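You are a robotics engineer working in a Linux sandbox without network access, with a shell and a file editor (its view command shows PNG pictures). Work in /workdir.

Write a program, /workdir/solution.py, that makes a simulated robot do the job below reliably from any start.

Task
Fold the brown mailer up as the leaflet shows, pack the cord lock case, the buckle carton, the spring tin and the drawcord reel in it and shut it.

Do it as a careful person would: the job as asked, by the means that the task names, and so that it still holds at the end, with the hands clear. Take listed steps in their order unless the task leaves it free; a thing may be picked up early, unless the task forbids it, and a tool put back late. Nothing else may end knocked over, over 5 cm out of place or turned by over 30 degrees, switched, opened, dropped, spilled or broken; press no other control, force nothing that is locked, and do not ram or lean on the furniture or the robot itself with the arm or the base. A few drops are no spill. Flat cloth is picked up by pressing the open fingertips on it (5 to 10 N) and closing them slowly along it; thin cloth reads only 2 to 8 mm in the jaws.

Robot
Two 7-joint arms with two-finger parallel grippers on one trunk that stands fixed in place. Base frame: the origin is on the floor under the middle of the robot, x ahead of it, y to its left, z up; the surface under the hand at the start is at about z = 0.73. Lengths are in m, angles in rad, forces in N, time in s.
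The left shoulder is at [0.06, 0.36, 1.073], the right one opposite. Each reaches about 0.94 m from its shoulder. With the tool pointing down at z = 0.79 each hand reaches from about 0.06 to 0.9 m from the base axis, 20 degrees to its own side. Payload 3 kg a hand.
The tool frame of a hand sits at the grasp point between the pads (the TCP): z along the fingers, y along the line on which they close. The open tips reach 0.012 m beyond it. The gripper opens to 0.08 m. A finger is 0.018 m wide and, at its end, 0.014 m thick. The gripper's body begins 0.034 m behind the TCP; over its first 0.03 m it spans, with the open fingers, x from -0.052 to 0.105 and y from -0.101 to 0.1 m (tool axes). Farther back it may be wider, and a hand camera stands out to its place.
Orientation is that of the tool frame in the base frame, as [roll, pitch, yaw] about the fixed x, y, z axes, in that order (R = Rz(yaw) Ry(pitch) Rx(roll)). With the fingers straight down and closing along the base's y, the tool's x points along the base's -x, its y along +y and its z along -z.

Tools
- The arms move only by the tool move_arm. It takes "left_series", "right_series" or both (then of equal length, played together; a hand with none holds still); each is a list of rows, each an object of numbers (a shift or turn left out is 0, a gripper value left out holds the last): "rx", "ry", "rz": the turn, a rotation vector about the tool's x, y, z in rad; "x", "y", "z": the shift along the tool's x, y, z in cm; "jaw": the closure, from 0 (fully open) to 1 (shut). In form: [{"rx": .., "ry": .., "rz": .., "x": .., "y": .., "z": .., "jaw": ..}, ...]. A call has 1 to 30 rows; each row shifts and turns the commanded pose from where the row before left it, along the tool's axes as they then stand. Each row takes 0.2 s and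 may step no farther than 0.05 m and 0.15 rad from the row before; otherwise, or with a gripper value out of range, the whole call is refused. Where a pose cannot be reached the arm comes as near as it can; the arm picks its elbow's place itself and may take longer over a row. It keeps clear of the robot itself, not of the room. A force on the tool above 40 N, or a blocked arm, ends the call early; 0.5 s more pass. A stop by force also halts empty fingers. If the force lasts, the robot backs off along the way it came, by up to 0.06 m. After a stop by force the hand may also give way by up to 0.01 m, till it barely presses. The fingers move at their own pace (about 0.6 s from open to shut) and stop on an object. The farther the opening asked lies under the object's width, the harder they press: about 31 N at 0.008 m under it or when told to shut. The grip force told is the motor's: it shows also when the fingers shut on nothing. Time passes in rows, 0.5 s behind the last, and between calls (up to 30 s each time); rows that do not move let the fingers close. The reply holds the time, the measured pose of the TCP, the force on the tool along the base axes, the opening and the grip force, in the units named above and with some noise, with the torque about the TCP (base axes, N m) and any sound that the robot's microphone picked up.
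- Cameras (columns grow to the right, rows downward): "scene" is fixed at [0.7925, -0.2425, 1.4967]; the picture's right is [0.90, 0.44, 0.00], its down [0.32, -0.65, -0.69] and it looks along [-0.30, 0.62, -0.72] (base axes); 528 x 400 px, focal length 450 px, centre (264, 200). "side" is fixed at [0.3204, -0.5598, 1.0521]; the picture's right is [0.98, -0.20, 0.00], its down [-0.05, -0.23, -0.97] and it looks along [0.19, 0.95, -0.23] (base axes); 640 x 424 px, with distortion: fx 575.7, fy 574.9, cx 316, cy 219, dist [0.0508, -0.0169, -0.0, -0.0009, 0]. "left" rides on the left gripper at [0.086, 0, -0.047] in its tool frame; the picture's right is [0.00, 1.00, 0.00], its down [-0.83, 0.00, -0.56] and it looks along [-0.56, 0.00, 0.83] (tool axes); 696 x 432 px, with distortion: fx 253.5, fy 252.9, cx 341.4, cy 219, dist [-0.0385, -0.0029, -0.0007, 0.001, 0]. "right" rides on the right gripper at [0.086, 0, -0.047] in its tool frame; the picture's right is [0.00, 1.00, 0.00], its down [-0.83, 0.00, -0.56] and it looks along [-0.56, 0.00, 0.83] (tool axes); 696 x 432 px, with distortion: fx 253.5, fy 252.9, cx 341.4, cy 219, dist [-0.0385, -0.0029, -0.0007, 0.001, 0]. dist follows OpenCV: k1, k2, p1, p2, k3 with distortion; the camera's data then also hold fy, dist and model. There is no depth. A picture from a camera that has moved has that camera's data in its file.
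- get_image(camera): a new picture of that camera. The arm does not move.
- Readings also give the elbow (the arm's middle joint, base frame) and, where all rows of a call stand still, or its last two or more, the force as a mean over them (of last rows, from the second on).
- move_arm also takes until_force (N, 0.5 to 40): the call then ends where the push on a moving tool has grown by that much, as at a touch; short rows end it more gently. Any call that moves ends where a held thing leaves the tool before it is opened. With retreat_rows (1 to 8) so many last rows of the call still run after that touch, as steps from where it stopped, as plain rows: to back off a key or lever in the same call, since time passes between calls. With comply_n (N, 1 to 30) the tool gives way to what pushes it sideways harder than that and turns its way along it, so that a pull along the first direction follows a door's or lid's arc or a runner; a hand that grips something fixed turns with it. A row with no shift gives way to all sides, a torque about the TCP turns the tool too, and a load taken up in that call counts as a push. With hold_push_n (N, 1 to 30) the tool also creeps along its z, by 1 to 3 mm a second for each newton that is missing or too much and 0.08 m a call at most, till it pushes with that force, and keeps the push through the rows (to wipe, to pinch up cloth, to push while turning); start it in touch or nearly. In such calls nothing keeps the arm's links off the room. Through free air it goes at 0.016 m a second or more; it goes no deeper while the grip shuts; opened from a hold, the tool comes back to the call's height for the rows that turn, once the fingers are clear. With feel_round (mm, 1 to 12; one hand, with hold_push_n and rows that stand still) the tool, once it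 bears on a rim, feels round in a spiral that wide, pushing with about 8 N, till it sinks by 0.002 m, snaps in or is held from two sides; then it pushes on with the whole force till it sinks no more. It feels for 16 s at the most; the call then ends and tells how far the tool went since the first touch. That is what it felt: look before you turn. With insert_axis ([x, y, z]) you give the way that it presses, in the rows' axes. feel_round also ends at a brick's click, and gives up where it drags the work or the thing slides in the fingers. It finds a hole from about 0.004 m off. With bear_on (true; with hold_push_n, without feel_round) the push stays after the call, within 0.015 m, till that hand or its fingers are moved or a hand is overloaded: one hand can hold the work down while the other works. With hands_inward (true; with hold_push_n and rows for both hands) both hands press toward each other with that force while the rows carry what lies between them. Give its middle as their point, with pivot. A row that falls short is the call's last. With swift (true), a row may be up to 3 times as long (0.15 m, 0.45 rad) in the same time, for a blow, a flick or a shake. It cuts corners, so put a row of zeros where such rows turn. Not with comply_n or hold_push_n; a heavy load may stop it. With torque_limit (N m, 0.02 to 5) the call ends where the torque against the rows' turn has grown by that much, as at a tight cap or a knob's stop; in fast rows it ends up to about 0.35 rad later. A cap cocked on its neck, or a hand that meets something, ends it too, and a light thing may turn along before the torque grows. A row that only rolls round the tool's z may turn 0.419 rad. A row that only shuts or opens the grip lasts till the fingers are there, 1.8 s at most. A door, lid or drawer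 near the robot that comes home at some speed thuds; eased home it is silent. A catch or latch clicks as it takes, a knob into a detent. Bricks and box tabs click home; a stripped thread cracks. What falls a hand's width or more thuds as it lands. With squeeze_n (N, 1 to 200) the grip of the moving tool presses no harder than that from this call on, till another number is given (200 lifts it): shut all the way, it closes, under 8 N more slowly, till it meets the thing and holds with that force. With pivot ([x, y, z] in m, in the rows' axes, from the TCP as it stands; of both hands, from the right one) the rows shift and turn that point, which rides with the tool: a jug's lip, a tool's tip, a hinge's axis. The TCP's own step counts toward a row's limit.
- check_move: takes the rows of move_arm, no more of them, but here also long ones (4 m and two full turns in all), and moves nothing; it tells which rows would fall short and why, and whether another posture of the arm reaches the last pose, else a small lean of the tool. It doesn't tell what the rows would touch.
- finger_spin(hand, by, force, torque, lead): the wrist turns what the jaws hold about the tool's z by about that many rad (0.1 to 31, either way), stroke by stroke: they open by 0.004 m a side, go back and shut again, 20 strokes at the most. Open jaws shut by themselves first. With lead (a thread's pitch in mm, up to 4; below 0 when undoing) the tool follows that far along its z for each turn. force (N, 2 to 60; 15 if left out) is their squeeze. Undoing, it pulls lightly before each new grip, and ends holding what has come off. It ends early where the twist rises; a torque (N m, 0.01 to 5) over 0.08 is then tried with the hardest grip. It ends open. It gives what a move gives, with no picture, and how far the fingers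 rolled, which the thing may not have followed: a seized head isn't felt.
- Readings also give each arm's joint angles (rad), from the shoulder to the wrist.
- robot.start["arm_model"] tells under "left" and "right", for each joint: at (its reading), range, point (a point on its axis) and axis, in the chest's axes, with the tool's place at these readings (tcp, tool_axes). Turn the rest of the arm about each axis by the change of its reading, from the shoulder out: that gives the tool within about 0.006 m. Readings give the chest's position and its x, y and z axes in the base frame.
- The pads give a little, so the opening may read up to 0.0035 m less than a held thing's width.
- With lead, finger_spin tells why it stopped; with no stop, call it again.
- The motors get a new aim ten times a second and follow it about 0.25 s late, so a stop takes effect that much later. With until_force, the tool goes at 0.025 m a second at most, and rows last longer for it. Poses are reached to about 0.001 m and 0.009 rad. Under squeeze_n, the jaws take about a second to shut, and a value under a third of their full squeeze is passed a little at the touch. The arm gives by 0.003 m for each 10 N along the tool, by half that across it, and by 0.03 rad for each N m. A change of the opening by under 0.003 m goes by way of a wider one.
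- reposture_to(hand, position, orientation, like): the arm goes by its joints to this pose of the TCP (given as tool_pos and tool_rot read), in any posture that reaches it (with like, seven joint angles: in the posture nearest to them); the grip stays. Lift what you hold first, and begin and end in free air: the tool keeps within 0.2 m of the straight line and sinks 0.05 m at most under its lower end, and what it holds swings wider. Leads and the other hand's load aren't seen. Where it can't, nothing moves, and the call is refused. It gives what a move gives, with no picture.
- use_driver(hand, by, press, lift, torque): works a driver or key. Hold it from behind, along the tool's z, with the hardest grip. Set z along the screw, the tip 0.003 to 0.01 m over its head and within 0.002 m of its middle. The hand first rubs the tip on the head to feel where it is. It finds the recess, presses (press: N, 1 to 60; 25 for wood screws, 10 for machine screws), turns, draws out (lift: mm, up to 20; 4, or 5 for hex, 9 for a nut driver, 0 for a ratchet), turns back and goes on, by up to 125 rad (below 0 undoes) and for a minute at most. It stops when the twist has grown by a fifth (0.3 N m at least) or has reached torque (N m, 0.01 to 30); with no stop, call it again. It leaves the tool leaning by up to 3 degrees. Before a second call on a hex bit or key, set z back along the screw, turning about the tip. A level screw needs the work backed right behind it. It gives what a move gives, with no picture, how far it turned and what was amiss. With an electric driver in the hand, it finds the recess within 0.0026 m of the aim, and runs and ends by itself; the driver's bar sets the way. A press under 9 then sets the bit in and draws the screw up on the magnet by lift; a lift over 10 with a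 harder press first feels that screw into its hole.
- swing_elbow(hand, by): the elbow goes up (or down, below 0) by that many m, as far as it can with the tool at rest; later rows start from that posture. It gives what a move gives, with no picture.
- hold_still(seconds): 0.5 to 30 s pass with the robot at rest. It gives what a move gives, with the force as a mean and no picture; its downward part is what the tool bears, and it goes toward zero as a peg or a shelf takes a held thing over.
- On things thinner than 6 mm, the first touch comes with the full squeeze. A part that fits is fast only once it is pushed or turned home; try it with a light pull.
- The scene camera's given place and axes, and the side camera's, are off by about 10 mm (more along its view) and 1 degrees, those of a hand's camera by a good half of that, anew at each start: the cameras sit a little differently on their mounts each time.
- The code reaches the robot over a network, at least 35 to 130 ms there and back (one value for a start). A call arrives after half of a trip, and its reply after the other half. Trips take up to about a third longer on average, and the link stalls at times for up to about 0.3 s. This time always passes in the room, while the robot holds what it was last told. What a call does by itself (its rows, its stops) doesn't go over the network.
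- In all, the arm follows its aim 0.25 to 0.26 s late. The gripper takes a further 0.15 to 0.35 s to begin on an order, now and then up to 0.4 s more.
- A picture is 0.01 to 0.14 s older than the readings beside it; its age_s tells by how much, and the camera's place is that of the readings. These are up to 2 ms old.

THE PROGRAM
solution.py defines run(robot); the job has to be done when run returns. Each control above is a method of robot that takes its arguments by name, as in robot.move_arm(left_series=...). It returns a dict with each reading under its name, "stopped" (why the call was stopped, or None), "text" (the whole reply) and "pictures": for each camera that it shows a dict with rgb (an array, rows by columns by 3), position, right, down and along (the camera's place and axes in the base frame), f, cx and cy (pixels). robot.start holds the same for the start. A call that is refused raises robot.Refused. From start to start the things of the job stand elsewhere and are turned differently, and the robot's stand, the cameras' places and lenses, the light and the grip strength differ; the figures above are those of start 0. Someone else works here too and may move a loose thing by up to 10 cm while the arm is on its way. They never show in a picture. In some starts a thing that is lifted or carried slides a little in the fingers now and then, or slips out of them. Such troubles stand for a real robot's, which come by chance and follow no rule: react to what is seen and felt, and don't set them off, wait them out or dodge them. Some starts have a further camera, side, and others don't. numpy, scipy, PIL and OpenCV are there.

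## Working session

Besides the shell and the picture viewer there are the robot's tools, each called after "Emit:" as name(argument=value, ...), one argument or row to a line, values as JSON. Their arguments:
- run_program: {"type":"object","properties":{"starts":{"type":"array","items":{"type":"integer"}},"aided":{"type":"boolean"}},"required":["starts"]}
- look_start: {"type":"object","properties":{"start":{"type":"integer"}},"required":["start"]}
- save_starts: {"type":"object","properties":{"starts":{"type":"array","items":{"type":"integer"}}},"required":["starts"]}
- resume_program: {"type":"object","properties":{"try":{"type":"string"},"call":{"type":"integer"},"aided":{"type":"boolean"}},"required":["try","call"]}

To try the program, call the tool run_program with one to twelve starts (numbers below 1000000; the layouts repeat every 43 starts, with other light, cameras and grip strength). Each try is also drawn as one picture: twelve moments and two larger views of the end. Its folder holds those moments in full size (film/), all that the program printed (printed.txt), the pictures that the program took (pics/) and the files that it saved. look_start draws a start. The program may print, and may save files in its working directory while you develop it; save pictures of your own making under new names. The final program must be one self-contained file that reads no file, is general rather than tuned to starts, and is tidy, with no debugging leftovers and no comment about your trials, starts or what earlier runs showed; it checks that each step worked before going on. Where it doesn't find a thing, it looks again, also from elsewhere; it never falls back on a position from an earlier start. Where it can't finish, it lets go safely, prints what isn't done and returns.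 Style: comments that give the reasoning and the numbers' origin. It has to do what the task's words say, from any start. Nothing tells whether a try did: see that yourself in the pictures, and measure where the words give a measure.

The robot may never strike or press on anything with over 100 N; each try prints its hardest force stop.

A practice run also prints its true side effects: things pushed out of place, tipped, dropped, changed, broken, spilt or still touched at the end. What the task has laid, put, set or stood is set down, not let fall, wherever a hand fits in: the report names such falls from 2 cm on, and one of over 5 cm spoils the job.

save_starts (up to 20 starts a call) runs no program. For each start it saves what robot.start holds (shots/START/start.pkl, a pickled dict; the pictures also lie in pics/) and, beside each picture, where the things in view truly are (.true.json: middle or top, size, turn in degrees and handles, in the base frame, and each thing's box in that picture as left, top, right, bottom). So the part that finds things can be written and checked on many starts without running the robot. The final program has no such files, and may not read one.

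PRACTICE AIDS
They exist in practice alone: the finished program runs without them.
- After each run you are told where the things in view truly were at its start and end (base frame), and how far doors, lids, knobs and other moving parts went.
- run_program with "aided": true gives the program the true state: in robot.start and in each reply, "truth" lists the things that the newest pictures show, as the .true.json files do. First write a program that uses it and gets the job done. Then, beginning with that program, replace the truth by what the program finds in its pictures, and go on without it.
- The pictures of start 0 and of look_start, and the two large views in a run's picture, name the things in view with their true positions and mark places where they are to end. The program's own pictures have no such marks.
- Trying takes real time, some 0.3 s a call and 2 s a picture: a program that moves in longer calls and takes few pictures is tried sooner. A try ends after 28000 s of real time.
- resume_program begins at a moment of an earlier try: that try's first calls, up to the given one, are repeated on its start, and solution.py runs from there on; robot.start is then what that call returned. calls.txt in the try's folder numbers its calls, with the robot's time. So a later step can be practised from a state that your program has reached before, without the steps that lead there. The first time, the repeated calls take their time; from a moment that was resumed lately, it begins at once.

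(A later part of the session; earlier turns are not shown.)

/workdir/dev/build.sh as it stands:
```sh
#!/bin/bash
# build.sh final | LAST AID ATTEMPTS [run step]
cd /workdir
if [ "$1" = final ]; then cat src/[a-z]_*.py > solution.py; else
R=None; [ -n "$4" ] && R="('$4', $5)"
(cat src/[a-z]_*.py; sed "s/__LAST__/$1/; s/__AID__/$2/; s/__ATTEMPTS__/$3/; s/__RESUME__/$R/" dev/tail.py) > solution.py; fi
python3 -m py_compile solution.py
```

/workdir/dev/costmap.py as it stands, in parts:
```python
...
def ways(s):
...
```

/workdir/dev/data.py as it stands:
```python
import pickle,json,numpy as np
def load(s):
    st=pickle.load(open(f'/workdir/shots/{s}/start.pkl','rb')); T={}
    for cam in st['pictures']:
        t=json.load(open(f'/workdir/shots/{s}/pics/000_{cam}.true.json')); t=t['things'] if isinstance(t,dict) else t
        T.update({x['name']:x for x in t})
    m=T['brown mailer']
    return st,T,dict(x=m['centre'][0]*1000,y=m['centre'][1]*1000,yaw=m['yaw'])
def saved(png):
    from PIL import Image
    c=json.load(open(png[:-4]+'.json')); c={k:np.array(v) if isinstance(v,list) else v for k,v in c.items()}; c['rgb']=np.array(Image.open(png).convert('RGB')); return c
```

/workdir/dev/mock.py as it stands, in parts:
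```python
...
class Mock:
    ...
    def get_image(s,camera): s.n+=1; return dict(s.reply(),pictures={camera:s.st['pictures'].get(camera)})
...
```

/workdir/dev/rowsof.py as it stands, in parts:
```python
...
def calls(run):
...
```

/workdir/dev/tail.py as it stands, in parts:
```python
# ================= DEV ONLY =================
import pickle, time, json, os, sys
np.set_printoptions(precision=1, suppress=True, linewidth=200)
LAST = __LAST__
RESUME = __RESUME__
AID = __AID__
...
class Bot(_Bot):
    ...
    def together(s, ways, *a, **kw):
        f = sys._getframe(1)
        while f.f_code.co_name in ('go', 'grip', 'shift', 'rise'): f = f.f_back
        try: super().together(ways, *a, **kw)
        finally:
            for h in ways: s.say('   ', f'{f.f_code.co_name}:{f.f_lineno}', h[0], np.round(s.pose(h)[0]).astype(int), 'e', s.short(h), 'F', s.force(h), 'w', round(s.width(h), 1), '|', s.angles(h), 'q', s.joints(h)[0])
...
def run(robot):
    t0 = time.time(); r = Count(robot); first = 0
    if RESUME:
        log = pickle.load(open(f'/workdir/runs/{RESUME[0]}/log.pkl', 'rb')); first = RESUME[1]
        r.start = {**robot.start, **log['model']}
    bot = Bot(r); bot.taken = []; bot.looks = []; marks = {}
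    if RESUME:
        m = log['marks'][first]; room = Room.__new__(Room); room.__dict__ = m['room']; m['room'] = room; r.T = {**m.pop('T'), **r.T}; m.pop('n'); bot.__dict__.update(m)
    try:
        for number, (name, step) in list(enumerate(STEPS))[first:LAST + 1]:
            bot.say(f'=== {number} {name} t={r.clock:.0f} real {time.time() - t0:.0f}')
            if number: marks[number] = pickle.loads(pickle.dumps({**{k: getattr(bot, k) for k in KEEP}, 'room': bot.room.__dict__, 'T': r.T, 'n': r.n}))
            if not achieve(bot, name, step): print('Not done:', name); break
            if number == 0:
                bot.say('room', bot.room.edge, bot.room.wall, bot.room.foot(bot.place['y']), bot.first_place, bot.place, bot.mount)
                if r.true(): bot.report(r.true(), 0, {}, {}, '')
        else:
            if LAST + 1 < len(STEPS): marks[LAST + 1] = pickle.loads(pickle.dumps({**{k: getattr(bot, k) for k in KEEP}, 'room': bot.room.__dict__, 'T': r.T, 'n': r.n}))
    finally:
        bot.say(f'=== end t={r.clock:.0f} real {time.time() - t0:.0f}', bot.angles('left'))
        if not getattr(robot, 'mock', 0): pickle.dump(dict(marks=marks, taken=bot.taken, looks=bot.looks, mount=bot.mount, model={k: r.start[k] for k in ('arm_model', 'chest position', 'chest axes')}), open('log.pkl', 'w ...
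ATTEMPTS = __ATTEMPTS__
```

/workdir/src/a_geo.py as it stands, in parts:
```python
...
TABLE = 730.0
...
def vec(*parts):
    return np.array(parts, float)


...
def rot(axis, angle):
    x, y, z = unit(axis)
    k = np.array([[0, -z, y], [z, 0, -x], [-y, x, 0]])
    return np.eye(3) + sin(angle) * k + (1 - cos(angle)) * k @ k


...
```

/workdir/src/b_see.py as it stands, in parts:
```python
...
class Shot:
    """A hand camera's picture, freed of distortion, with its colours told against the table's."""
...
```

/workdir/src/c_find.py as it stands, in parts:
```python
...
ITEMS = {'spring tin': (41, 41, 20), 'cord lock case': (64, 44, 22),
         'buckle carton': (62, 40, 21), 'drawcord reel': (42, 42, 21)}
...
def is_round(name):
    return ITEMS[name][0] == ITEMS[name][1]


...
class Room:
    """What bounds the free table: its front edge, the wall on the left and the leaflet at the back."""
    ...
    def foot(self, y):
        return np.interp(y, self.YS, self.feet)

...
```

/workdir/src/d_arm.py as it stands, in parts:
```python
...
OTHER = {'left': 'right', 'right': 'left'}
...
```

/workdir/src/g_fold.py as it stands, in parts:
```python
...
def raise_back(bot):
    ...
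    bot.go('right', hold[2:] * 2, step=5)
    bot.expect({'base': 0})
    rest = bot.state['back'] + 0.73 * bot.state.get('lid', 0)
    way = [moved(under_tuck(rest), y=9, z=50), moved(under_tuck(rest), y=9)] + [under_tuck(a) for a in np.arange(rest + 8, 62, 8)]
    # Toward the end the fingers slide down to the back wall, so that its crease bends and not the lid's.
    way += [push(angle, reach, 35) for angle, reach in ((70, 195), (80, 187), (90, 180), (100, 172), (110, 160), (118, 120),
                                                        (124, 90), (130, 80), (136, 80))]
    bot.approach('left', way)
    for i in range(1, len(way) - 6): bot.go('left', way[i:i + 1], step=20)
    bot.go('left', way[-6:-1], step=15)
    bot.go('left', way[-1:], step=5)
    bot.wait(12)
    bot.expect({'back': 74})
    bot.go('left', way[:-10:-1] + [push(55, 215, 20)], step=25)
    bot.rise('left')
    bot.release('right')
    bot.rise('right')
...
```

```bash
cd /workdir; sed -i "s/if not getattr(robot, 'mock', 0): pickle/pickle/" dev/tail.py; cd dev; cat > mk43.py <<'E'
import glob,pickle
from data import *
exec(''.join(open(f).read() for f in sorted(glob.glob('/workdir/src/[a-z]_*.py'))))
st,T,m=load(0)
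mount={'left': vec( 6.1,  1.6,  0. , -0.8, -0.1,  0.3), 'right': vec(-0.3, -5.9,  8.9,  0. ,  0.1,  0.4)}
room=Room([Shot(st['pictures'][h],mount[h]) for h in OTHER],m); print(room.edge,room.wall,room.foot(130))
items={n:dict(x=T[n]['centre'][0]*1000,y=T[n]['centre'][1]*1000,yaw=0 if is_round(n) else T[n]['yaw']) for n in ITEMS}
fr=rot(Z,-90),vec(421,129,TABLE)
mk=dict(frame={h:fr for h in OTHER},room=room.__dict__,high=200,mount=mount,state=dict(x=421,y=129,yaw=-90,front=70,back=17,lid=4,base=17),items=items,holding={},first_place=dict(x=420,y=130,yaw=-90),place=dict(x=490,y=130,yaw=-90),T={},n=63)
pickle.dump(dict(marks={4:mk},model={k:st[k] for k in ('arm_model', 'chest position', 'chest axes')}),open('/workdir/runs/043_start0/log.pkl','wb'))
E
python3 mk43.py; cd ..; dev/build.sh 99 1 1 043_start0 4
```

```text
304.0 650.0 778.0
```

Emit:
resume_program(
  try="043_start0",
  call=63,
  aided=true,
)

```text
start 0: the program ran to its end; ended at 236 s after 51 calls; force stops 0; side effects: none; picture: runs/045_start0/film.png
truly, at the start (base frame, m): brown mailer middle [0.448, 0.131, 0.731], turned -64.0 degrees; cord lock case middle [0.448, 0.426, 0.741], turned 75.0 degrees; brown mailer inside top [0.451, 0.133, 0.733], turned -64.0 degrees; buckle carton middle [0.6, 0.409, 0.74], turned -19.0 degrees; spring tin middle [0.742, 0.546, 0.74], turned 11.0 degrees; drawcord reel middle [0.36, 0.527, 0.74], turned 147.0 degrees; brown mailer right outer wall middle [0.501, 0.021, 0.731], turned to -0.0 degrees (shut 90.0, open 0.0); brown mailer right wall top middle [0.515, -0.008, 0.731], turned to 0.0 degrees (shut 90.0, open 0.0); brown mailer right front ear middle [0.422, -0.008, 0.731], turned to -0.0 degrees (shut 90.0, open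 0.0); brown mailer right back ear middle [0.572, 0.065, 0.731], turned to 0.0 degrees (shut 90.0, open 0.0); brown mailer right inner wall middle [0.529, -0.037, 0.731], turned to 0.0 degrees (shut 90.0, open 0.0); brown mailer front wall middle [0.372, 0.095, 0.731], turned to 0.0 degrees (shut 90.0, open 0.0); brown mailer back wall middle [0.524, 0.168, 0.731], turned to -0.0 degrees (shut 90.0, open 0.0); brown mailer right lid wing middle [0.644, 0.112, 0.731], turned to 0.0 degrees (shut 90.0, open 0.0); brown mailer lid middle [0.598, 0.204, 0.731], turned to -0.0 degrees (shut 90.0, open 0.0); liner ring middle [0.475, -0.165, 0.75], turned -90.0 degrees
truly, at the end (base frame, m): brown mailer middle [0.491, 0.131, 0.731], turned -91.0 degrees; cord lock case middle [0.448, 0.426, 0.741], turned 75.0 degrees; brown mailer inside top [0.495, 0.131, 0.733], turned -91.0 degrees; buckle carton middle [0.6, 0.409, 0.74], turned -19.0 degrees; spring tin middle [0.742, 0.546, 0.74], turned 11.0 degrees; drawcord reel middle [0.36, 0.527, 0.74], turned 147.0 degrees; brown mailer tuck flap middle [0.598, 0.13, 0.916], turned to -1.1 degrees (shut 90.0, open 0.0); brown mailer right lid wing middle [0.575, 0.027, 0.84], turned to -0.6 degrees (shut 90.0, open 0.0); brown mailer lid middle [0.576, 0.13, 0.84], turned to -0.6 degrees (shut 90.0, open 0.0); brown mailer left lid wing middle [0.577, 0.234, 0.84], turned to 0.7 degrees (shut 90.0, open 0.0); brown mailer right back ear middle [0.552, 0.016, 0.758], turned to 0.2 degrees (shut 90.0, open 0.0); brown mailer left front ear middle [0.431, 0.246, 0.759], turned to 7.7 degrees (shut 90.0, open 0.0); brown mailer left back ear middle [0.533, 0.228, 0.764], turned to 73.8 degrees (shut 90.0, open 0.0); brown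 mailer back wall middle [0.554, 0.131, 0.76], turned to 75.1 degrees (shut 90.0, open 0.0); brown mailer left inner wall middle [0.494, 0.318, 0.732], turned to 0.0 degrees (shut 90.0, open 0.0); brown mailer left wall top middle [0.493, 0.286, 0.732], turned to 1.2 degrees (shut 90.0, open 0.0)
truly, parts that move: brown mailer right outer wall turns from 90 (shut) to 0 (open) degrees: -0 at the start, -0.6 to 0.4 on the way, 0.4 at the end; brown mailer right wall top turns from 90 (shut) to 0 (open) degrees: 0 at the start, -0.5 to 0 on the way, -0.2 at the end; brown mailer right front ear turns from 90 (shut) to 0 (open) degrees: -0 at the start, -0 to -0 on the way, 0 at the end; brown mailer right back ear turns from 90 (shut) to 0 (open) degrees: 0 at the start, 0 to 0.2 on the way, 0.2 at the end; brown mailer right inner wall turns from 90 (shut) to 0 (open) degrees: 0 at the start, 0 to 0.7 on the way, 0.4 at the end; brown mailer front wall turns from 90 (shut) to 0 (open) degrees: 0 at the start, 0 to 70.6 on the way, 70.6 at the end; brown mailer back wall turns from 90 (shut) to 0 (open) degrees: -0 at the start, -0 to 131.6 on the way, 75.1 at the end; brown mailer right lid wing turns from 90 (shut) to 0 (open) degrees: 0 at the start, -0.6 to 1.4 on the way, -0.6 at the end
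_lid:1416 r [ 74  86 152] e [-0.3  1.2  4.4] F [-0.9  1.7  7.1] w 2.7 | F=69? B=74 L=6 M(-2,0,2) y0 t0 q [ 1.1  0.7 -0.7  1.9  1.5  1.1  1.2]
[37]     hold_lid:1417 r [ 74  77 153] e [-0.7  1.8  4.5] F [-0.8  1.9  8.1] w 2.7 | F=69? B=80 L=3 M(-2,0,2) y0 t0 q [ 1.2  0.6 -0.7  1.9  1.5  1.   1.2]
[38]    swing l cost 0.7 [ 0.2 -0.2 -0.1  2.4 -0.   0.9 -1.5] 
[39] LOOK l 0.99 err(-0.3,0.9) 0.2 
[40]     approach:855 l [-182   46   70] e [ 0.3 -0.5 -1.2] F [-0.6  0.4 -0.9] w 44.1 | F=69? B=80? L=3 M(0,-1,2) y-0 t0 q [ 0.1  0.4 -0.   2.4  0.9  0.5 -2.3]
[41]     fold_ears:1460 l [-137   46   40] e [-0.  -0.1  0.2] F [-0.3 -0.6 -0.7] w 44.1 | F=69? B=80? L=3 M(0,-1,2) y-0 t0 q [ 0.1  0.5  0.1  2.4  0.9  0.4 -2.3]
[42]     fold_ears:1460 l [-97   6  40] e [ 0.   0.4 -0.2] F [-0.7  0.5  1. ] w 26.1 | F=69? lbe=77 B=80 L=3 M(1,-3,2) y1 t0 q [ 0.2  0.5  0.2  2.3  2.1  0.1 -2.4]
[43]     fold_ears:1460 l [-207   49   42] e [ 0.2 -0.2  0.2] F [ 0.5 -0.2  0.5] w 79.6 | F=69? lbe=36 B=78 L=4 M(0,-3,2) y-0 t0 q [ 0.2  0.5  0.   2.4  1.1 -0.1 -0.9]
[44]     fold_ears:1460 l [-112   25   42] e [ 0.4 -0.2 -0.1] F [-1.2 -0.3  0.5] w 79.5 | F=69? lbe=146 B=78 L=4 M(1,-3,2) y-0 t0 q [ 0.6  0.5 -0.1  2.5  1.1 -0.1 -0.6]
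[45]     fold_ears:1460 l [-169  -91   42] e [-0.3  0.3 -2. ] F [-0.1 -0.1  0. ] w 79.6 | F=69? lbe=74 B=78 L=5 M(0,-4,2) y-0 t0 q [ 0.8  0.3 -0.4  2.8  0.9  0.1 -0.5]
[46]     fold_ears:1460 l [-116  -32   42] e [-8.  -3.  -1.7] F [-20.4  -9.6   1.3] w 76.5 | F=69? lbe=74 lfe=22 B=78? T=-3 L=5 M(19,36,2) y8 t0 q [ 0.9  0.4 -0.5  2.6  0.8  0.3 -0.3]
[47]     fold_ears:1460 l [-196  -39  102] e [-0.3 -1.4 -0.1] F [-0.3  0.5 -0.4] w 79.7 | F=69? lbe=74? lfe=8 B=93 L=-9 M(0,16,2) y-0 t0 q [ 1.1  0.2 -0.9  2.7  0.4  0.3 -0.2]
[48]     fold_ears:1461 l [-196  -39  299] e [-0.1 -0.2  0.6] F [-0.2  0.5 -0.3] w 79.7 | F=71 lbe=74? lfe=8? B=93 L=-9 M(0,16,2) y-0 t0 q [ 0.9 -0.6 -0.8  2.6 -0.5  1.   0.5]
[49] LOOK l 0.93 err(0.4,-0.2) -0.1 lfe57(+49) lbe37(-37)
[49] !!! AIDED None
folding in the left ears: the left front ear stands at 8 degrees
[50]     release:868 r [116  83 210] e [ 0.8 -1.6 -0.7] F [ 0.3  0.5 -0.1] w 50.4 | F=71? lbe=74? lfe=8? B=75 M(-1,1,1) y-1 t0 q [ 1.2  0.5 -0.8  2.   1.4  1.1  1.2]
[51]     let_go:877 r [116  83 300] e [ 1.5 -0.   1.1] F [ 0.2  0.6 -0.3] w 50.4 | F=71? lbe=74 lfe=8 B=75 M(-1,1,1) y-1 t0 q [ 1.3  0.3 -0.9  2.   1.2  1.1  1.4]
Not done: folding in the left ears
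[51] === end t=236 real 227 F=71? lbe=74 lfe=8 B=75 M(1,-16,1) y-1 t0
```

```bash
cd /workdir; cut -c1-200 runs/045_start0/printed.txt | head -42; ls runs/045_start0 runs/045_start0/pics; grep -n -A22 "def front_ear" dev/paths.py | head -8; grep -n -B2 -A28 "def ears" dev/p2.py
```

```text
[0] === 4 raising the back wall t=0 real 0
[1]    swing r cost 0.7 [ 0.7  0.   0.   2.4 -0.   0.7 -0.8] 
[2] LOOK r 1.00 err(0.3,-1.8) -0.1 B16(+16)
[3]     approach:855 r [168   0  55] e [-1.4  2.3 -1.8] F [0.8 0.4 0.5] w 79.6 | F=70 B=16 M(-0,2,17) y0 t16 q [ 0.3  0.4  0.4  2.5  0.8  0.1 -1.6]
[4]     raise_back:1368 r [168   0  20] e [-0.1  0.6  1.4] F [1.6 0.9 3.5] w 79.6 | F=70 B=16 M(-0,-0,2) y0 t1 q [ 0.3  0.6  0.5  2.4  0.8 -0.  -1.7]
[5]     raise_back:1369 r [168   0   6] e [ 0.6  1.6 11.4] F [ 1.1 -2.7 24.7] w 80.1 | F=70 B=16 M(-0,-0,2) y0 t0 q [ 0.4  0.6  0.4  2.4  0.8  0.  -1.6]
[6]     swing:751 l [-196  125  200] e [ 0.6 -1.3  0.2] F [-0.1 -0.7  0.2] w 69.9 | F=70 B=16 M(-0,-0,2) y0 t0 q [-1.   0.1  1.   2.4  0.5  0.7 -2. ]
[7]    swing l cost 0.8 [ 0.5  0.6 -0.2  1.6  0.1  1.   0.3] 
[8] LOOK l 0.99 err(0.5,0.9) 0.1 
[9]     approach:855 l [ 40 275  98] e [-1.9  1.1  1.1] F [0.  0.2 0.2] w 0.0 | F=70 B=16? L=3 M(-1,-1,2) y-0 t0 q [ 0.4  0.9 -0.1  1.3  0.2  1.2  0.3]
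[10]     raise_back:1377 l [ 40 275  48] e [-0.5  0.2  0.9] F [0.1 0.4 0.7] w 0.0 | F=70 B=16? L=3 M(-1,-1,2) y-0 t0 q [ 0.4  1.  -0.1  1.3  0.2  1.1  0.3]
[11]     raise_back:1377 l [ 40 256  83] e [-1.2  1.4  2.2] F [-1.9  3.7  1.7] w 0.0 | F=70? B=16? L=6 M(-1,-2,2) y-0 t0 q [ 0.4  0.9 -0.1  1.4  0.2  1.2  0.3]
[12]     raise_back:1377 l [ 40 241 111] e [-1.3  0.4  1.4] F [-2.3  4.   1.8] w 0.0 | F=70? B=16? L=8 M(-1,-3,2) y-0 t0 q [ 0.4  0.8 -0.1  1.4  0.2  1.3  0.3]
[13]     raise_back:1377 l [ 40 222 136] e [-0.2  0.4  0.4] F [-0.6  0.3  0. ] w 0.0 | F=70? B=16? L=9 M(-1,-3,2) y-0 t0 q [ 0.4  0.8 -0.1  1.4  0.2  1.4  0.3]
[14]     raise_back:1377 l [ 40 200 158] e [-0.6  0.4 -0. ] F [-1.3  0.3 -0.6] w 0.0 | F=70? B=16? L=11 M(-1,-3,2) y-0 t0 q [ 0.4  0.7 -0.1  1.4  0.2  1.4  0.3]
[15]     raise_back:1377 l [ 40 176 177] e [ 0.3  0.1 -0.9] F [ 0.4  2.  -0.2] w 0.0 | F=70? B=16? L=13 M(-1,-3,2) y-0 t0 q [ 0.4  0.7 -0.   1.5  0.2  1.5  0.3]
[16]     raise_back:1377 l [ 40 137 188] e [-0.3  0.9 -0.6] F [ 0.   0.3 -2.1] w 0.0 | F=70? B=16? L=14 M(-2,-4,2) y1 t0 q [ 0.4  0.6 -0.   1.6  0.2  1.5  0.3]
[17]     raise_back:1377 l [ 30 102 189] e [ 0.8  1.3 -0.5] F [1.  1.  0.3] w 0.0 | F=70? B=16? L=14 M(-2,-7,2) y2 t0 q [ 0.4  0.5 -0.   1.8  0.3  1.4  0.3]
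[18]     raise_back:1377 l [ 20  70 185] e [-0.4  0.2 -0.1] F [ 0.3  1.5 -0.6] w 0.0 | F=70? B=16? L=13 M(-3,-8,2) y2 t0 q [ 0.5  0.4 -0.   1.9  0.3  1.4  0.3]
[19]     raise_back:1378 l [ 0 18 66] e [ 0.5 -0.6  1.6] F [0.4 0.8 2.9] w 0.0 | F=69 B=126 L=8 M(-3,-8,2) y2 t0 q [ 0.5  0.5 -0.   2.2  0.3  1.1  0.2]
[20]     raise_back:1379 l [ 0 12 60] e [0.5 0.2 1. ] F [-0.1  0.6  2.4] w 0.0 | F=69 B=132 L=8 M(-3,-8,2) y2 t0 q [ 0.5  0.5 -0.   2.2  0.3  1.1  0.2]
[22]     raise_back:1382 l [ 40 191 185] e [ 1.2 -0.5  0.5] F [-1.1  0.1 -0.6] w 0.0 | F=69? B=76 L=5 M(-3,-10,2) y3 t0 q [ 0.5  0.6 -0.1  1.6  0.2  1.3  0.3]
[23]     raise_back:1383 l [ 40 191 295] e [ 0.5 -1.7 -0.4] F [0.3 1.1 0.3] w 0.0 | F=69 B=76 L=5? M(-3,-10,2) y3 t0 q [ 0.5  0.4 -0.1  1.5  0.2  1.5  0.4]
[24]     release:868 r [187   0  78] e [ 0.2 -1.   0.2] F [-0.2  0.9  0.5] w 79.8 | F=69 B=76 L=5? M(-2,-9,2) y3 t0 q [ 0.2  0.3  0.5  2.5  0.8  0.1 -1.6]
[25]     raise_back:1385 r [187   0 295] e [-0.7  0.5  1.2] F [ 0.2  0.3 -0.4] w 79.8 | F=69? B=76 L=5 M(-2,-9,2) y3 t0 q [ 0.3 -0.3  0.4  2.5  0.5  0.7 -1.3]
[26] LOOK r 1.00 err(0.4,0.3) -0.2 B75(-0) L5(+1)
[26] === 5 folding in the left ears t=0 real 106
[27]     swing:751 l [612  88 297] e [-1.6  0.9 -0.1] F [0.5 0.4 0.6] w 0.0 | F=69? B=76? L=5 M(411,130,2) y-87 t0 q [ 0.5  0.4 -0.1  1.5  0.2  1.5  0.4]
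[28]    swing l cost 0.3 [-0.3 -0.9  0.   2.7  0.   1.3 -0.3] 
[29]     swing:751 r [189  -1 297] e [-0.9  0.3  0.6] F [-0.1 -0.5  0. ] w 79.8 | F=69? B=76 L=5 M(-0,-0,2) y0 t0 q [ 0.3 -0.3  0.4  2.5  0.5  0.8 -1.3]
[30]    swing r cost 10.9 [ 1.7  0.3 -1.1  2.   0.4  1.   2. ] 
[31] LOOK r 0.91 err(1.8,1.2) -0.4 
[32]     approach:855 r [123  95 205] e [-0.5  0.1  0.5] F [-0.1 -0.7  0. ] w 59.7 | F=69? B=76 L=5 M(-2,-1,2) y0 t0 q [ 1.3  0.4 -0.8  2.2  1.4  1.   1.1]
[33]     pinch:1251 r [ 74  86 156] e [-0.5  0.5  0.5] F [ 1.1 -0.1  0.1] w 59.7 | F=69? B=76 L=5 M(-2,-1,2) y0 t0 q [ 1.3  0.5 -0.7  2.1  1.5  1.   1.1]
[34]     pinch:1252 r [ 74  86 156] e [-0.5  0.4  0.6] F [0.5 0.4 0.4] w 2.7 | F=69? B=75 L=5 M(-2,-0,1) y0 t0 q [ 1.3  0.5 -0.7  2.1  1.5  1.   1.1]
[35]     hold_lid:1414 r [ 74  86 158] e [-0.6 -0.7  0.4] F [-0.7  0.9  0.3] w 2.7 | F=69? B=75 L=4 M(-2,-1,2) y0 t1 q [ 1.2  0.7 -0.7  1.9  1.5  1.1  1.2]
[36]     hold_lid:1416 r [ 74  86 152] e [-0.3  1.2  4.4] F [-0.9  1.7  7.1] w 2.7 | F=69? B=74 L=6 M(-2,0,2) y0 t0 q [ 1.1  0.7 -0.7  1.9  1.5  1.1  1.2]
[37]     hold_lid:1417 r [ 74  77 153] e [-0.7  1.8  4.5] F [-0.8  1.9  8.1] w 2.7 | F=69? B=80 L=3 M(-2,0,2) y0 t0 q [ 1.2  0.6 -0.7  1.9  1.5  1.   1.2]
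[38]    swing l cost 0.7 [ 0.2 -0.2 -0.1  2.4 -0.   0.9 -1.5] 
[39] LOOK l 0.99 err(-0.3,0.9) 0.2 
[40]     approach:855 l [-182   46   70] e [ 0.3 -0.5 -1.2] F [-0.6  0.4 -0.9] w 44.1 | F=69? B=80? L=3 M(0,-1,2) y-0 t0 q [ 0.1  0.4 -0.   2.4  0.9  0.5 -2.3]
[41]     fold_ears:1460 l [-137   46   40] e [-0.  -0.1  0.2] F [-0.3 -0.6 -0.7] w 44.1 | F=69? B=80? L=3 M(0,-1,2) y-0 t0 q [ 0.1  0.5  0.1  2.4  0.9  0.4 -2.3]
runs/045_start0:
calls.txt
film
film.png
log.pkl
pics
printed.txt
solution.py

runs/045_start0/pics:
082_right.json
082_right.png
084_right.json
084_right.png
091_left.json
091_left.png
113_right.json
113_right.png
119_right.json
119_right.png
128_left.json
128_left.png
139_left.json
139_left.png
22:def front_ear(e,y0=-55.5,r=36):
23-    """inner finger of the open hand before the right front ear"""
24-    R=down(-Y); n=V(sin(e),-cos(e),0)
25-    tip=np.array([(x,y,0) for x in(-7.5,7.5) for y in(-9,9)])
26-    c=V(90,y0,30)+V(cos(e),sin(e),0)*r+n*(1.5-(tip@n).min())
27-    return at_tip(c,R,(0,47.5,12.2),80)
28-def flap_ramp(a,h,lam,y=-28):
29-    """side face of the shut fingers under the flap's tip, h up from their end; flap raised by a"""
7-    if to: b.setframe(to,-90); b.go(h,[m(90,1)],step=15,tag='slid')
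8-    b.go(h,[m(90,-3.5)]*2,step=2,tag='press')
9:def ears(b,s,y0):
10-    h='right' if s>0 else 'left'; m=lambda way:[mirror(s,w) for w in way]
11-    one=m([moved(back_ear1(-12),45,0,30),moved(back_ear1(-12),30,0,0),back_ear1(-12)]+[back_ear1(e) for e in range(0,81,10)])
12-    back=m([back_ear1(e) for e in range(60,19,-20)]+[moved(back_ear1(20),40,-10,10),moved(back_ear1(20),60,-20,60)])
13-    two=m([moved(back_ear2(28),35,-10,50),moved(back_ear2(28),30,0,0)]+[back_ear2(e) for e in range(28,149,10)])
14-    ret=m([back_ear2(e) for e in range(138,57,-20)]+[moved(back_ear2(58),20,0,0),moved(back_ear2(58),20,-10,48)])
15-    fr=m([moved(front_ear(-15,y0-6),0,0,48),front_ear(-15,y0-6)]+[front_ear(e,y0) for e in range(0,146,12)])
16-    out=m([front_ear(e,y0) for e in range(120,59,-20)]+[moved(front_ear(60,y0),30,0,60)])
17-    b.approach(h,one+back+two+ret+fr+out,44)
18-    b.go(h,one[:3]); b.go(h,one[3:],step=10,tag='be1'); b.go(h,back+two[:2])
19-    b.go(h,two[2:],step=10,tag='be2'); b.go(h,ret+fr[:2])
20-    b.go(h,fr[2:],step=10,tag='fe'); b.go(h,out,tag='fe free')
21-LIFTS=np.array([85,80,73,65,55,45,35,25,15,7,0,-3.5])
22-def ramp(hz,y):
23-    return [moved(flap_ramp(a,22,np.interp(a,[0,25],[30,35]),y),3,0,z) for a,z in zip(np.degrees(np.arcsin((hz[0]-hz)/122)),hz)]
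24-@stage
25-def left_side(b):
26-    b.high=300; b.trueframe(); hold_front(b,(490,YC)); b.trueframe(); ears(b,-1,-55.5)
27-    rp=left(ramp(np.maximum(0,LIFTS-27.5*np.minimum(.36,LIFTS/111)),-28)); ins=[moved(rp[0],-28,0,40),moved(rp[0],-28,0,0),rp[0]]
28-    up=left([flap_ramp(a,22,35) for a in range(44,57,6)]+[flap_peg(95+98*cos(a),1.5+98*sin(a),35,0,-28) for a in range(64,95,6)])
29-    b.go('right',left([holder(90,3),holder(76,20),holder(68,85)]),step=20,turn=0.1,tag='lift')
30-    b.approach('left',ins+rp+up,0); b.go('left',ins[1:],step=15,tag='under')
31-    b.both({'right':left([holder(np.interp(l,[0,40],[78,68]),l) for l in LIFTS]),'left':rp},step=12,tag='lower')
32-    b.go('left',up,step=12,tag='up'); b.wait(2); b.go('left',up[::-2]+[moved(up[0],-30,0,0)],step=30,tag='free')
33-@stage
34-def take_lid(b):
35-    b.high=300; b.trueframe()
36-    b.approach('left',[lid_grip(73,70),lid_grip(73),lid_grip(92),lid_grip(70,dz=85)],60)
37-    b.go('right',left([holder(90,-3.5)]),turn=0.07)
```

```bash
cd /workdir; ls runs/045_start0/film; tail -18 runs/045_start0/calls.txt; grep -n "ears(b" dev/p*.py; cat dev/mont.py
```

```text
00_135s.png
01_143s.png
02_151s.png
03_159s.png
04_176s.png
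05_185s.png
06_185s.png
07_196s.png
08_208s.png
09_223s.png
10_235s.png
11_236s.png
97 201.6 s move_arm
98 203.2 s move_arm
99 204.4 s move_arm
100 205.4 s move_arm
101 208.4 s reposture_to
102 208.4 s get_image
103 210.6 s move_arm
104 211.7 s move_arm
105 214.1 s move_arm
106 218.9 s move_arm
107 222.5 s move_arm
108 225.7 s move_arm
109 229.1 s move_arm
110 230.9 s move_arm
111 232.7 s move_arm
112 232.8 s get_image
113 235.1 s move_arm
114 236.1 s move_arm
dev/p2.py:9:def ears(b,s,y0):
dev/p2.py:26:    b.high=300; b.trueframe(); hold_front(b,(490,YC)); b.trueframe(); ears(b,-1,-55.5)
dev/p2.py:41:def right_ears(b):
dev/p2.py:42:    b.high=300; ears(b,1,-63); b.show('left')
import sys,cv2,numpy as np
# usage: mont.py out cols scale rot files...
out,cols,scale,rt=sys.argv[1],int(sys.argv[2]),float(sys.argv[3]),int(sys.argv[4]); fs=sys.argv[5:]
ims=[]
for f in fs:
    i=cv2.imread(f)
    if rt and ('left' in f or 'right' in f): i=i[::-1,::-1].copy()
    i=cv2.resize(i,None,fx=scale,fy=scale,interpolation=cv2.INTER_CUBIC if scale>1 else cv2.INTER_AREA)
    cv2.putText(i,f.split('/')[-1][:-4],(3,14),0,0.5,(0,255,255),1)
    ims.append(i)
H=max(i.shape[0] for i in ims);W=max(i.shape[1] for i in ims)
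rows=(len(ims)+cols-1)//cols
M=np.zeros((rows*H,cols*W,3),np.uint8)
for k,i in enumerate(ims): M[k//cols*H:k//cols*H+i.shape[0],k%cols*W:k%cols*W+i.shape[1]]=i
cv2.imwrite(out,M)
```

View /workdir/runs/045_start0/film.png

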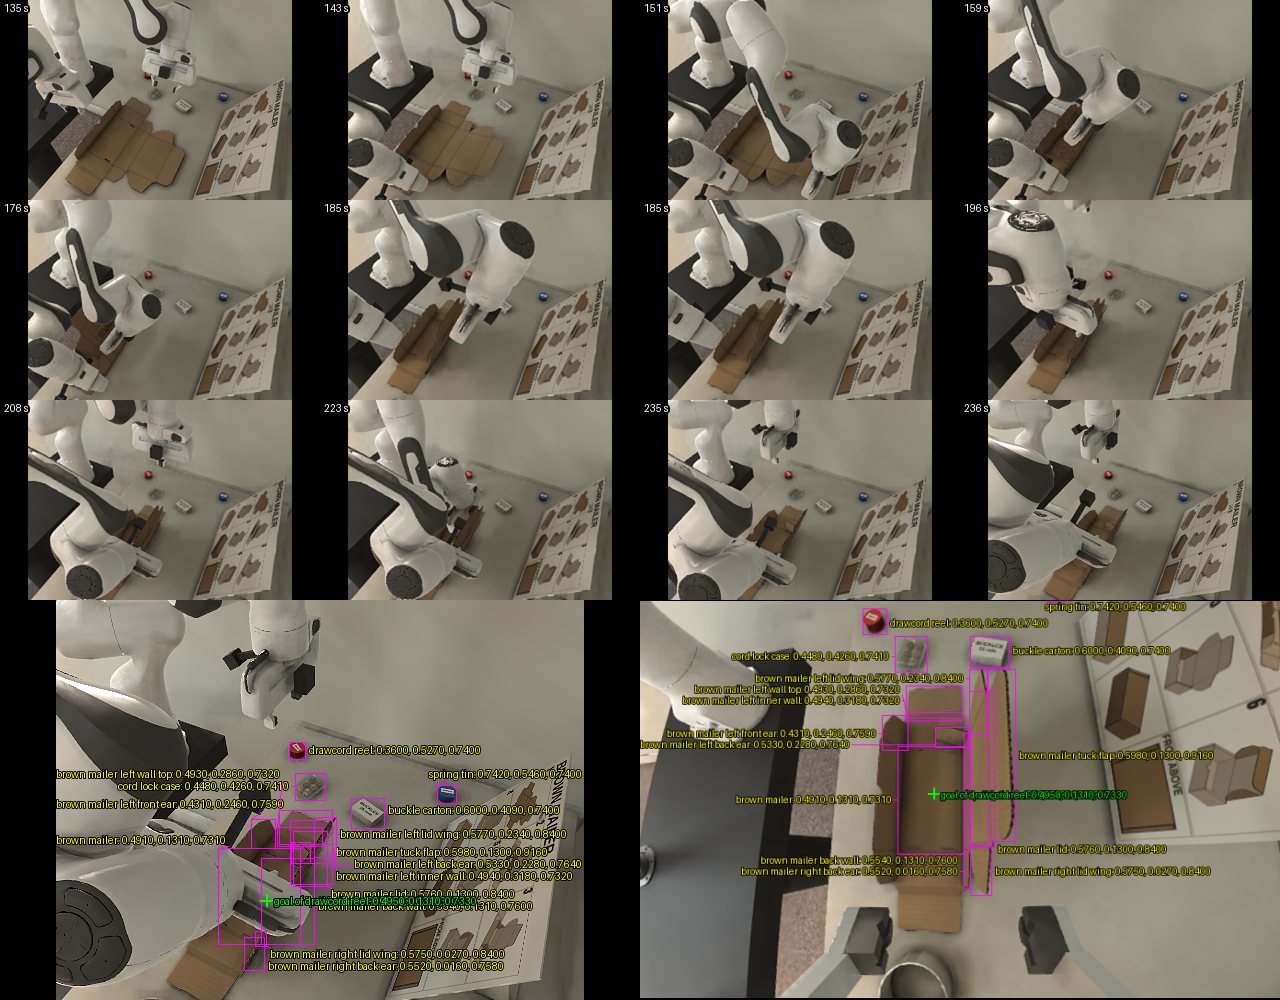

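```bash
cd /workdir; python3 - <<'E'
s=open('dev/tail.py').read()
s=s.replace("""        try: super().together(ways, *a, **kw)
""","""        src = linecache.getline('solution.py', f.f_lineno).strip(); n = len(next(iter(ways.values())))
        for key, (chunk, cams) in SLOW.items():
            if not kw.pop('whole', 0) and n > chunk and eval(key, {'fn': f.f_code.co_name, 'src': src, 'n': n, **f.f_locals}):
                for i in range(0, n, chunk):
                    s.together({h: w[i:i + chunk] for h, w in ways.items()}, *a, **kw)
                    for c in cams: s.robot.get_image(camera=c)
                return
        try: super().together(ways, *a, **kw)
""").replace("import pickle, time, json, os, sys","import pickle, time, json, os, sys, linecache\nSLOW = __SLOW__").replace("('go', 'grip', 'shift', 'rise')","('go', 'grip', 'shift', 'rise', 'together')")
open('dev/tail.py','w').write(s)
E
cat > dev/build.sh <<'E'
#!/bin/bash
# [SLOW="{'expr':(chunk,[cams])}"] build.sh final | LAST AID ATTEMPTS [run step]
cd /workdir
if [ "$1" = final ]; then cat src/[a-z]_*.py > solution.py; else
python3 - "$@" <<'P'
import sys,glob,os,pickle
a=sys.argv[1:]; t=open('dev/tail.py').read()
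for k,v in dict(LAST=a[0],AID=a[1],ATTEMPTS=a[2],RESUME=repr((a[3],int(a[4]))) if len(a)>3 else 'None',SLOW=os.environ.get('SLOW','{}')).items(): t=t.replace(f'__{k}__',v)
open('solution.py','w').write(''.join(open(f).read() for f in sorted(glob.glob('src/[a-z]_*.py')))+t)
if len(a)>3:
    L=pickle.load(open(f'runs/{a[3]}/log.pkl','rb')); n=len(open(f'runs/{a[3]}/calls.txt').read().strip().split('\n'))
    last=int([l for l in open(f'runs/{a[3]}/printed.txt') if '=== end' in l][-1].split(']')[0][1:]); n=int(open(f'runs/{a[3]}/calls.txt').read().strip().split('\n')[-1].split()[0])
    print('resume at call',n-last+L['marks'][int(a[4])]['n'])
P
fi
python3 -m py_compile solution.py
E
sed -i "s/    for i in range(1, len(way) - 6): bot.go('left', way\[i:i + 1\], step=20)/    bot.go('left', way[1:-6], step=20)/" src/g_fold.py
SLOW="{'fn==\"fold_ears\" and n==13':(2,['side'])}" dev/build.sh 5 1 1 045_start0 5
```

```text
resume at call 89
```

Emit:
resume_program(
  try="045_start0",
  call=89,
  aided=true,
)

```text
start 0: the program ran to its end; ended at 248 s after 52 calls; force stops 0; side effects: none; picture: runs/046_start0/film.png
truly, at the start (base frame, m): brown mailer middle [0.448, 0.131, 0.731], turned -64.0 degrees; cord lock case middle [0.448, 0.426, 0.741], turned 75.0 degrees; brown mailer inside top [0.451, 0.133, 0.733], turned -64.0 degrees; buckle carton middle [0.6, 0.409, 0.74], turned -19.0 degrees; spring tin middle [0.742, 0.546, 0.74], turned 11.0 degrees; drawcord reel middle [0.36, 0.527, 0.74], turned 147.0 degrees; brown mailer right outer wall middle [0.501, 0.021, 0.731], turned to -0.0 degrees (shut 90.0, open 0.0); brown mailer right wall top middle [0.515, -0.008, 0.731], turned to 0.0 degrees (shut 90.0, open 0.0);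 brown mailer right front ear middle [0.422, -0.008, 0.731], turned to -0.0 degrees (shut 90.0, open 0.0); brown mailer right back ear middle [0.572, 0.065, 0.731], turned to 0.0 degrees (shut 90.0, open 0.0); brown mailer right inner wall middle [0.529, -0.037, 0.731], turned to 0.0 degrees (shut 90.0, open 0.0); brown mailer front wall middle [0.372, 0.095, 0.731], turned to 0.0 degrees (shut 90.0, open 0.0); brown mailer back wall middle [0.524, 0.168, 0.731], turned to -0.0 degrees (shut 90.0, open 0.0); brown mailer right lid wing middle [0.644, 0.112, 0.731], turned to 0.0 degrees (shut 90.0, open 0.0); brown mailer lid middle [0.598, 0.204, 0.731], turned to -0.0 degrees (shut 90.0, open 0.0); liner ring middle [0.475, -0.165, 0.75], turned -90.0 degrees
truly, at the end (base frame, m): brown mailer middle [0.492, 0.131, 0.731], turned -92.0 degrees; cord lock case middle [0.448, 0.426, 0.741], turned 75.0 degrees; brown mailer inside top [0.496, 0.131, 0.733], turned -92.0 degrees; buckle carton middle [0.6, 0.409, 0.74], turned -19.0 degrees; spring tin middle [0.742, 0.546, 0.74], turned 11.0 degrees; drawcord reel middle [0.36, 0.527, 0.74], turned 147.0 degrees; brown mailer tuck flap middle [0.6, 0.128, 0.915], turned to -1.1 degrees (shut 90.0, open 0.0); brown mailer right lid wing middle [0.575, 0.025, 0.84], turned to -0.4 degrees (shut 90.0, open 0.0); brown mailer lid middle [0.578, 0.129, 0.839], turned to -0.5 degrees (shut 90.0, open 0.0); brown mailer right back ear middle [0.552, 0.015, 0.758], turned to 0.2 degrees (shut 90.0, open 0.0); brown mailer left lid wing middle [0.581, 0.232, 0.84], turned to 0.7 degrees (shut 90.0, open 0.0); brown mailer back wall middle [0.556, 0.129, 0.76], turned to 74.6 degrees (shut 90.0, open 0.0); brown mailer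 right outer wall middle [0.489, 0.009, 0.732], turned to 0.4 degrees (shut 90.0, open 0.0); brown mailer right front ear middle [0.424, 0.019, 0.758], turned to 0.0 degrees (shut 90.0, open 0.0); brown mailer right wall top middle [0.488, -0.024, 0.732], turned to -0.2 degrees (shut 90.0, open 0.0); brown mailer right inner wall middle [0.487, -0.055, 0.732], turned to 0.4 degrees (shut 90.0, open 0.0)
truly, parts that move: brown mailer right outer wall turns from 90 (shut) to 0 (open) degrees: -0 at the start, -0.9 to 0.6 on the way, 0.4 at the end; brown mailer right wall top turns from 90 (shut) to 0 (open) degrees: 0 at the start, -0.5 to 0 on the way, -0.2 at the end; brown mailer right front ear turns from 90 (shut) to 0 (open) degrees: -0 at the start, -0 to -0 on the way, 0 at the end; brown mailer right back ear turns from 90 (shut) to 0 (open) degrees: 0 at the start, 0 to 0.2 on the way, 0.2 at the end; brown mailer right inner wall turns from 90 (shut) to 0 (open) degrees: 0 at the start, 0 to 0.8 on the way, 0.4 at the end; brown mailer front wall turns from 90 (shut) to 0 (open) degrees: 0 at the start, 0 to 70.7 on the way, 70.7 at the end; brown mailer back wall turns from 90 (shut) to 0 (open) degrees: -0 at the start, -0 to 130.6 on the way, 74.6 at the end; brown mailer right lid wing turns from 90 (shut) to 0 (open) degrees: 0 at the start, -0.6 to 2.4 on the way, -0.4 at the end
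ars:1460 l [-169  -91   42] e [-1.9 -0.7  0.7] F [-0.2  0.5  0.5] w 79.6 | F=69? lbe=74 B=78 L=4 M(1,-2,2) y0 t0 q [ 0.8  0.3 -0.4  2.8  0.9  0.1 -0.5]
[33]     fold_ears:1460 l [-175  -68   42] e [-1.   0.5  0.5] F [ 0.  -1.   1.1] w 79.7 | F=69? lbe=74 lfe=7 B=78 L=4 M(0,-1,2) y-1 t0 q [ 0.8  0.3 -0.4  2.7  0.9  0.2 -0.5]
[35]     fold_ears:1460 l [-174  -53   42] e [-1.9  0.2  0.6] F [-1.6 -0.7 -0.1] w 79.5 | F=69? lbe=74 lfe=15 B=79 L=4 M(0,-0,2) y-1 t0 q [ 0.8  0.4 -0.5  2.7  0.8  0.2 -0.5]
[37]     fold_ears:1460 l [-166  -39   42] e [-3.1 -2.   0.8] F [-9.  -5.4  2.2] w 78.2 | F=69? lbe=74 lfe=26 B=82 M(3,4,3) y-1 t1 q [ 0.8  0.4 -0.5  2.6  0.8  0.2 -0.5]
[39]     fold_ears:1460 l [-151  -29   42] e [-5.2 -3.3  0.2] F [-16.   -9.8   1.2] w 77.1 | F=69? lbe=74 lfe=26 B=82? L=-6 M(12,21,2) y3 t0 q [ 0.8  0.4 -0.5  2.6  0.8  0.3 -0.4]
[41]     fold_ears:1460 l [-137  -26   42] e [-6.1 -4.2  0.8] F [-18.9 -11.8   1.7] w 76.9 | F=69? lbe=74 lfe=27 B=82? M(16,30,2) y6 t1 q [ 0.8  0.4 -0.5  2.6  0.8  0.3 -0.4]
[43]     fold_ears:1460 l [-123  -28   42] e [-5.9 -3.8  0.3] F [-17.  -12.1   4.2] w 77.0 | F=69? lbe=74 lfe=27 B=82? T=-3 L=5 M(19,36,2) y8 t0 q [ 0.9  0.4 -0.5  2.6  0.8  0.3 -0.4]
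[45]     fold_ears:1460 l [-116  -32   42] e [-6.2 -3.   0.1] F [-18.3 -11.4   1.4] w 76.3 | F=69? lbe=74 lfe=27 B=82? T=-3 L=5 M(19,36,2) y8 t0 q [ 0.9  0.4 -0.5  2.6  0.8  0.3 -0.3]
[47]     fold_ears:1460 l [-196  -39  102] e [-0.7 -1.3 -1.1] F [ 0.4  0.  -0.1] w 79.4 | F=69? lbe=74? lfe=11 B=93 L=-8 M(0,17,2) y-1 t0 q [ 1.   0.2 -0.9  2.7  0.4  0.3 -0.2]
[48]     fold_ears:1461 l [-196  -39  299] e [-0.9  0.4 -1.1] F [0.8 0.6 0. ] w 79.4 | F=71 lbe=74? lfe=11? B=93 L=-9 M(1,17,2) y-1 t0 q [ 0.9 -0.6 -0.8  2.6 -0.4  1.   0.4]
[49] LOOK l 0.85 err(-0.1,-0.1) 0.7 lfe61(+49) lbe36(-38)
[49] !!! AIDED None
folding in the left ears: the left front ear stands at 11 degrees
[50]     release:868 l [-197  -58  374] e [0.2 0.  1.1] F [ 0.3 -0.7 -1. ] w 79.4 | F=71 lbe=74? lfe=11? B=93 L=-9 M(0,-1,2) y1 t0 q [ 0.9 -0.6 -0.7  2.5 -0.4  1.2  0.4]
[51]     release:868 r [116  83 210] e [-0.1 -1.3  0.5] F [ 0.3 -0.2 -0.3] w 50.5 | F=71? lbe=74? lfe=11? B=75 M(-1,2,1) y-2 t0 q [ 1.2  0.5 -0.8  2.   1.4  1.1  1.2]
[52]     let_go:877 r [116  83 300] e [-1.2 -1.5 -1.6] F [ 0.   0.  -0.3] w 50.5 | F=71? lbe=74? lfe=11? B=75 M(-1,2,1) y-2 t0 q [ 1.3  0.3 -0.9  2.   1.2  1.1  1.4]
Not done: folding in the left ears
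[52] === end t=248 real 185 F=71? lbe=74? lfe=11? B=75 M(1,-16,1) y-1 t0
```

```bash
cd /workdir; ls runs/046_start0/pics; python3 - <<'E'
import cv2,glob,numpy as np
fs=sorted(glob.glob('runs/046_start0/pics/*side.png'))[-7:-1]
ims=[cv2.resize(cv2.imread(f)[150:400,200:520],None,fx=1.3,fy=1.3) for f in fs]
cv2.imwrite('/tmp/m.png',np.vstack([np.hstack(ims[:3]),np.hstack(ims[3:])]))
E
```

```text
114_right.json
114_right.png
120_right.json
120_right.png
129_left.json
129_left.png
136_side.json
136_side.png
138_side.json
138_side.png
140_side.json
140_side.png
142_side.json
142_side.png
144_side.json
144_side.png
146_side.json
146_side.png
148_side.json
148_side.png
152_side.json
152_side.png
154_side.json
154_side.png
156_side.json
156_side.png
158_side.json
158_side.png
160_side.json
160_side.png
162_side.json
162_side.png
164_side.json
164_side.png
167_left.json
167_left.png
```

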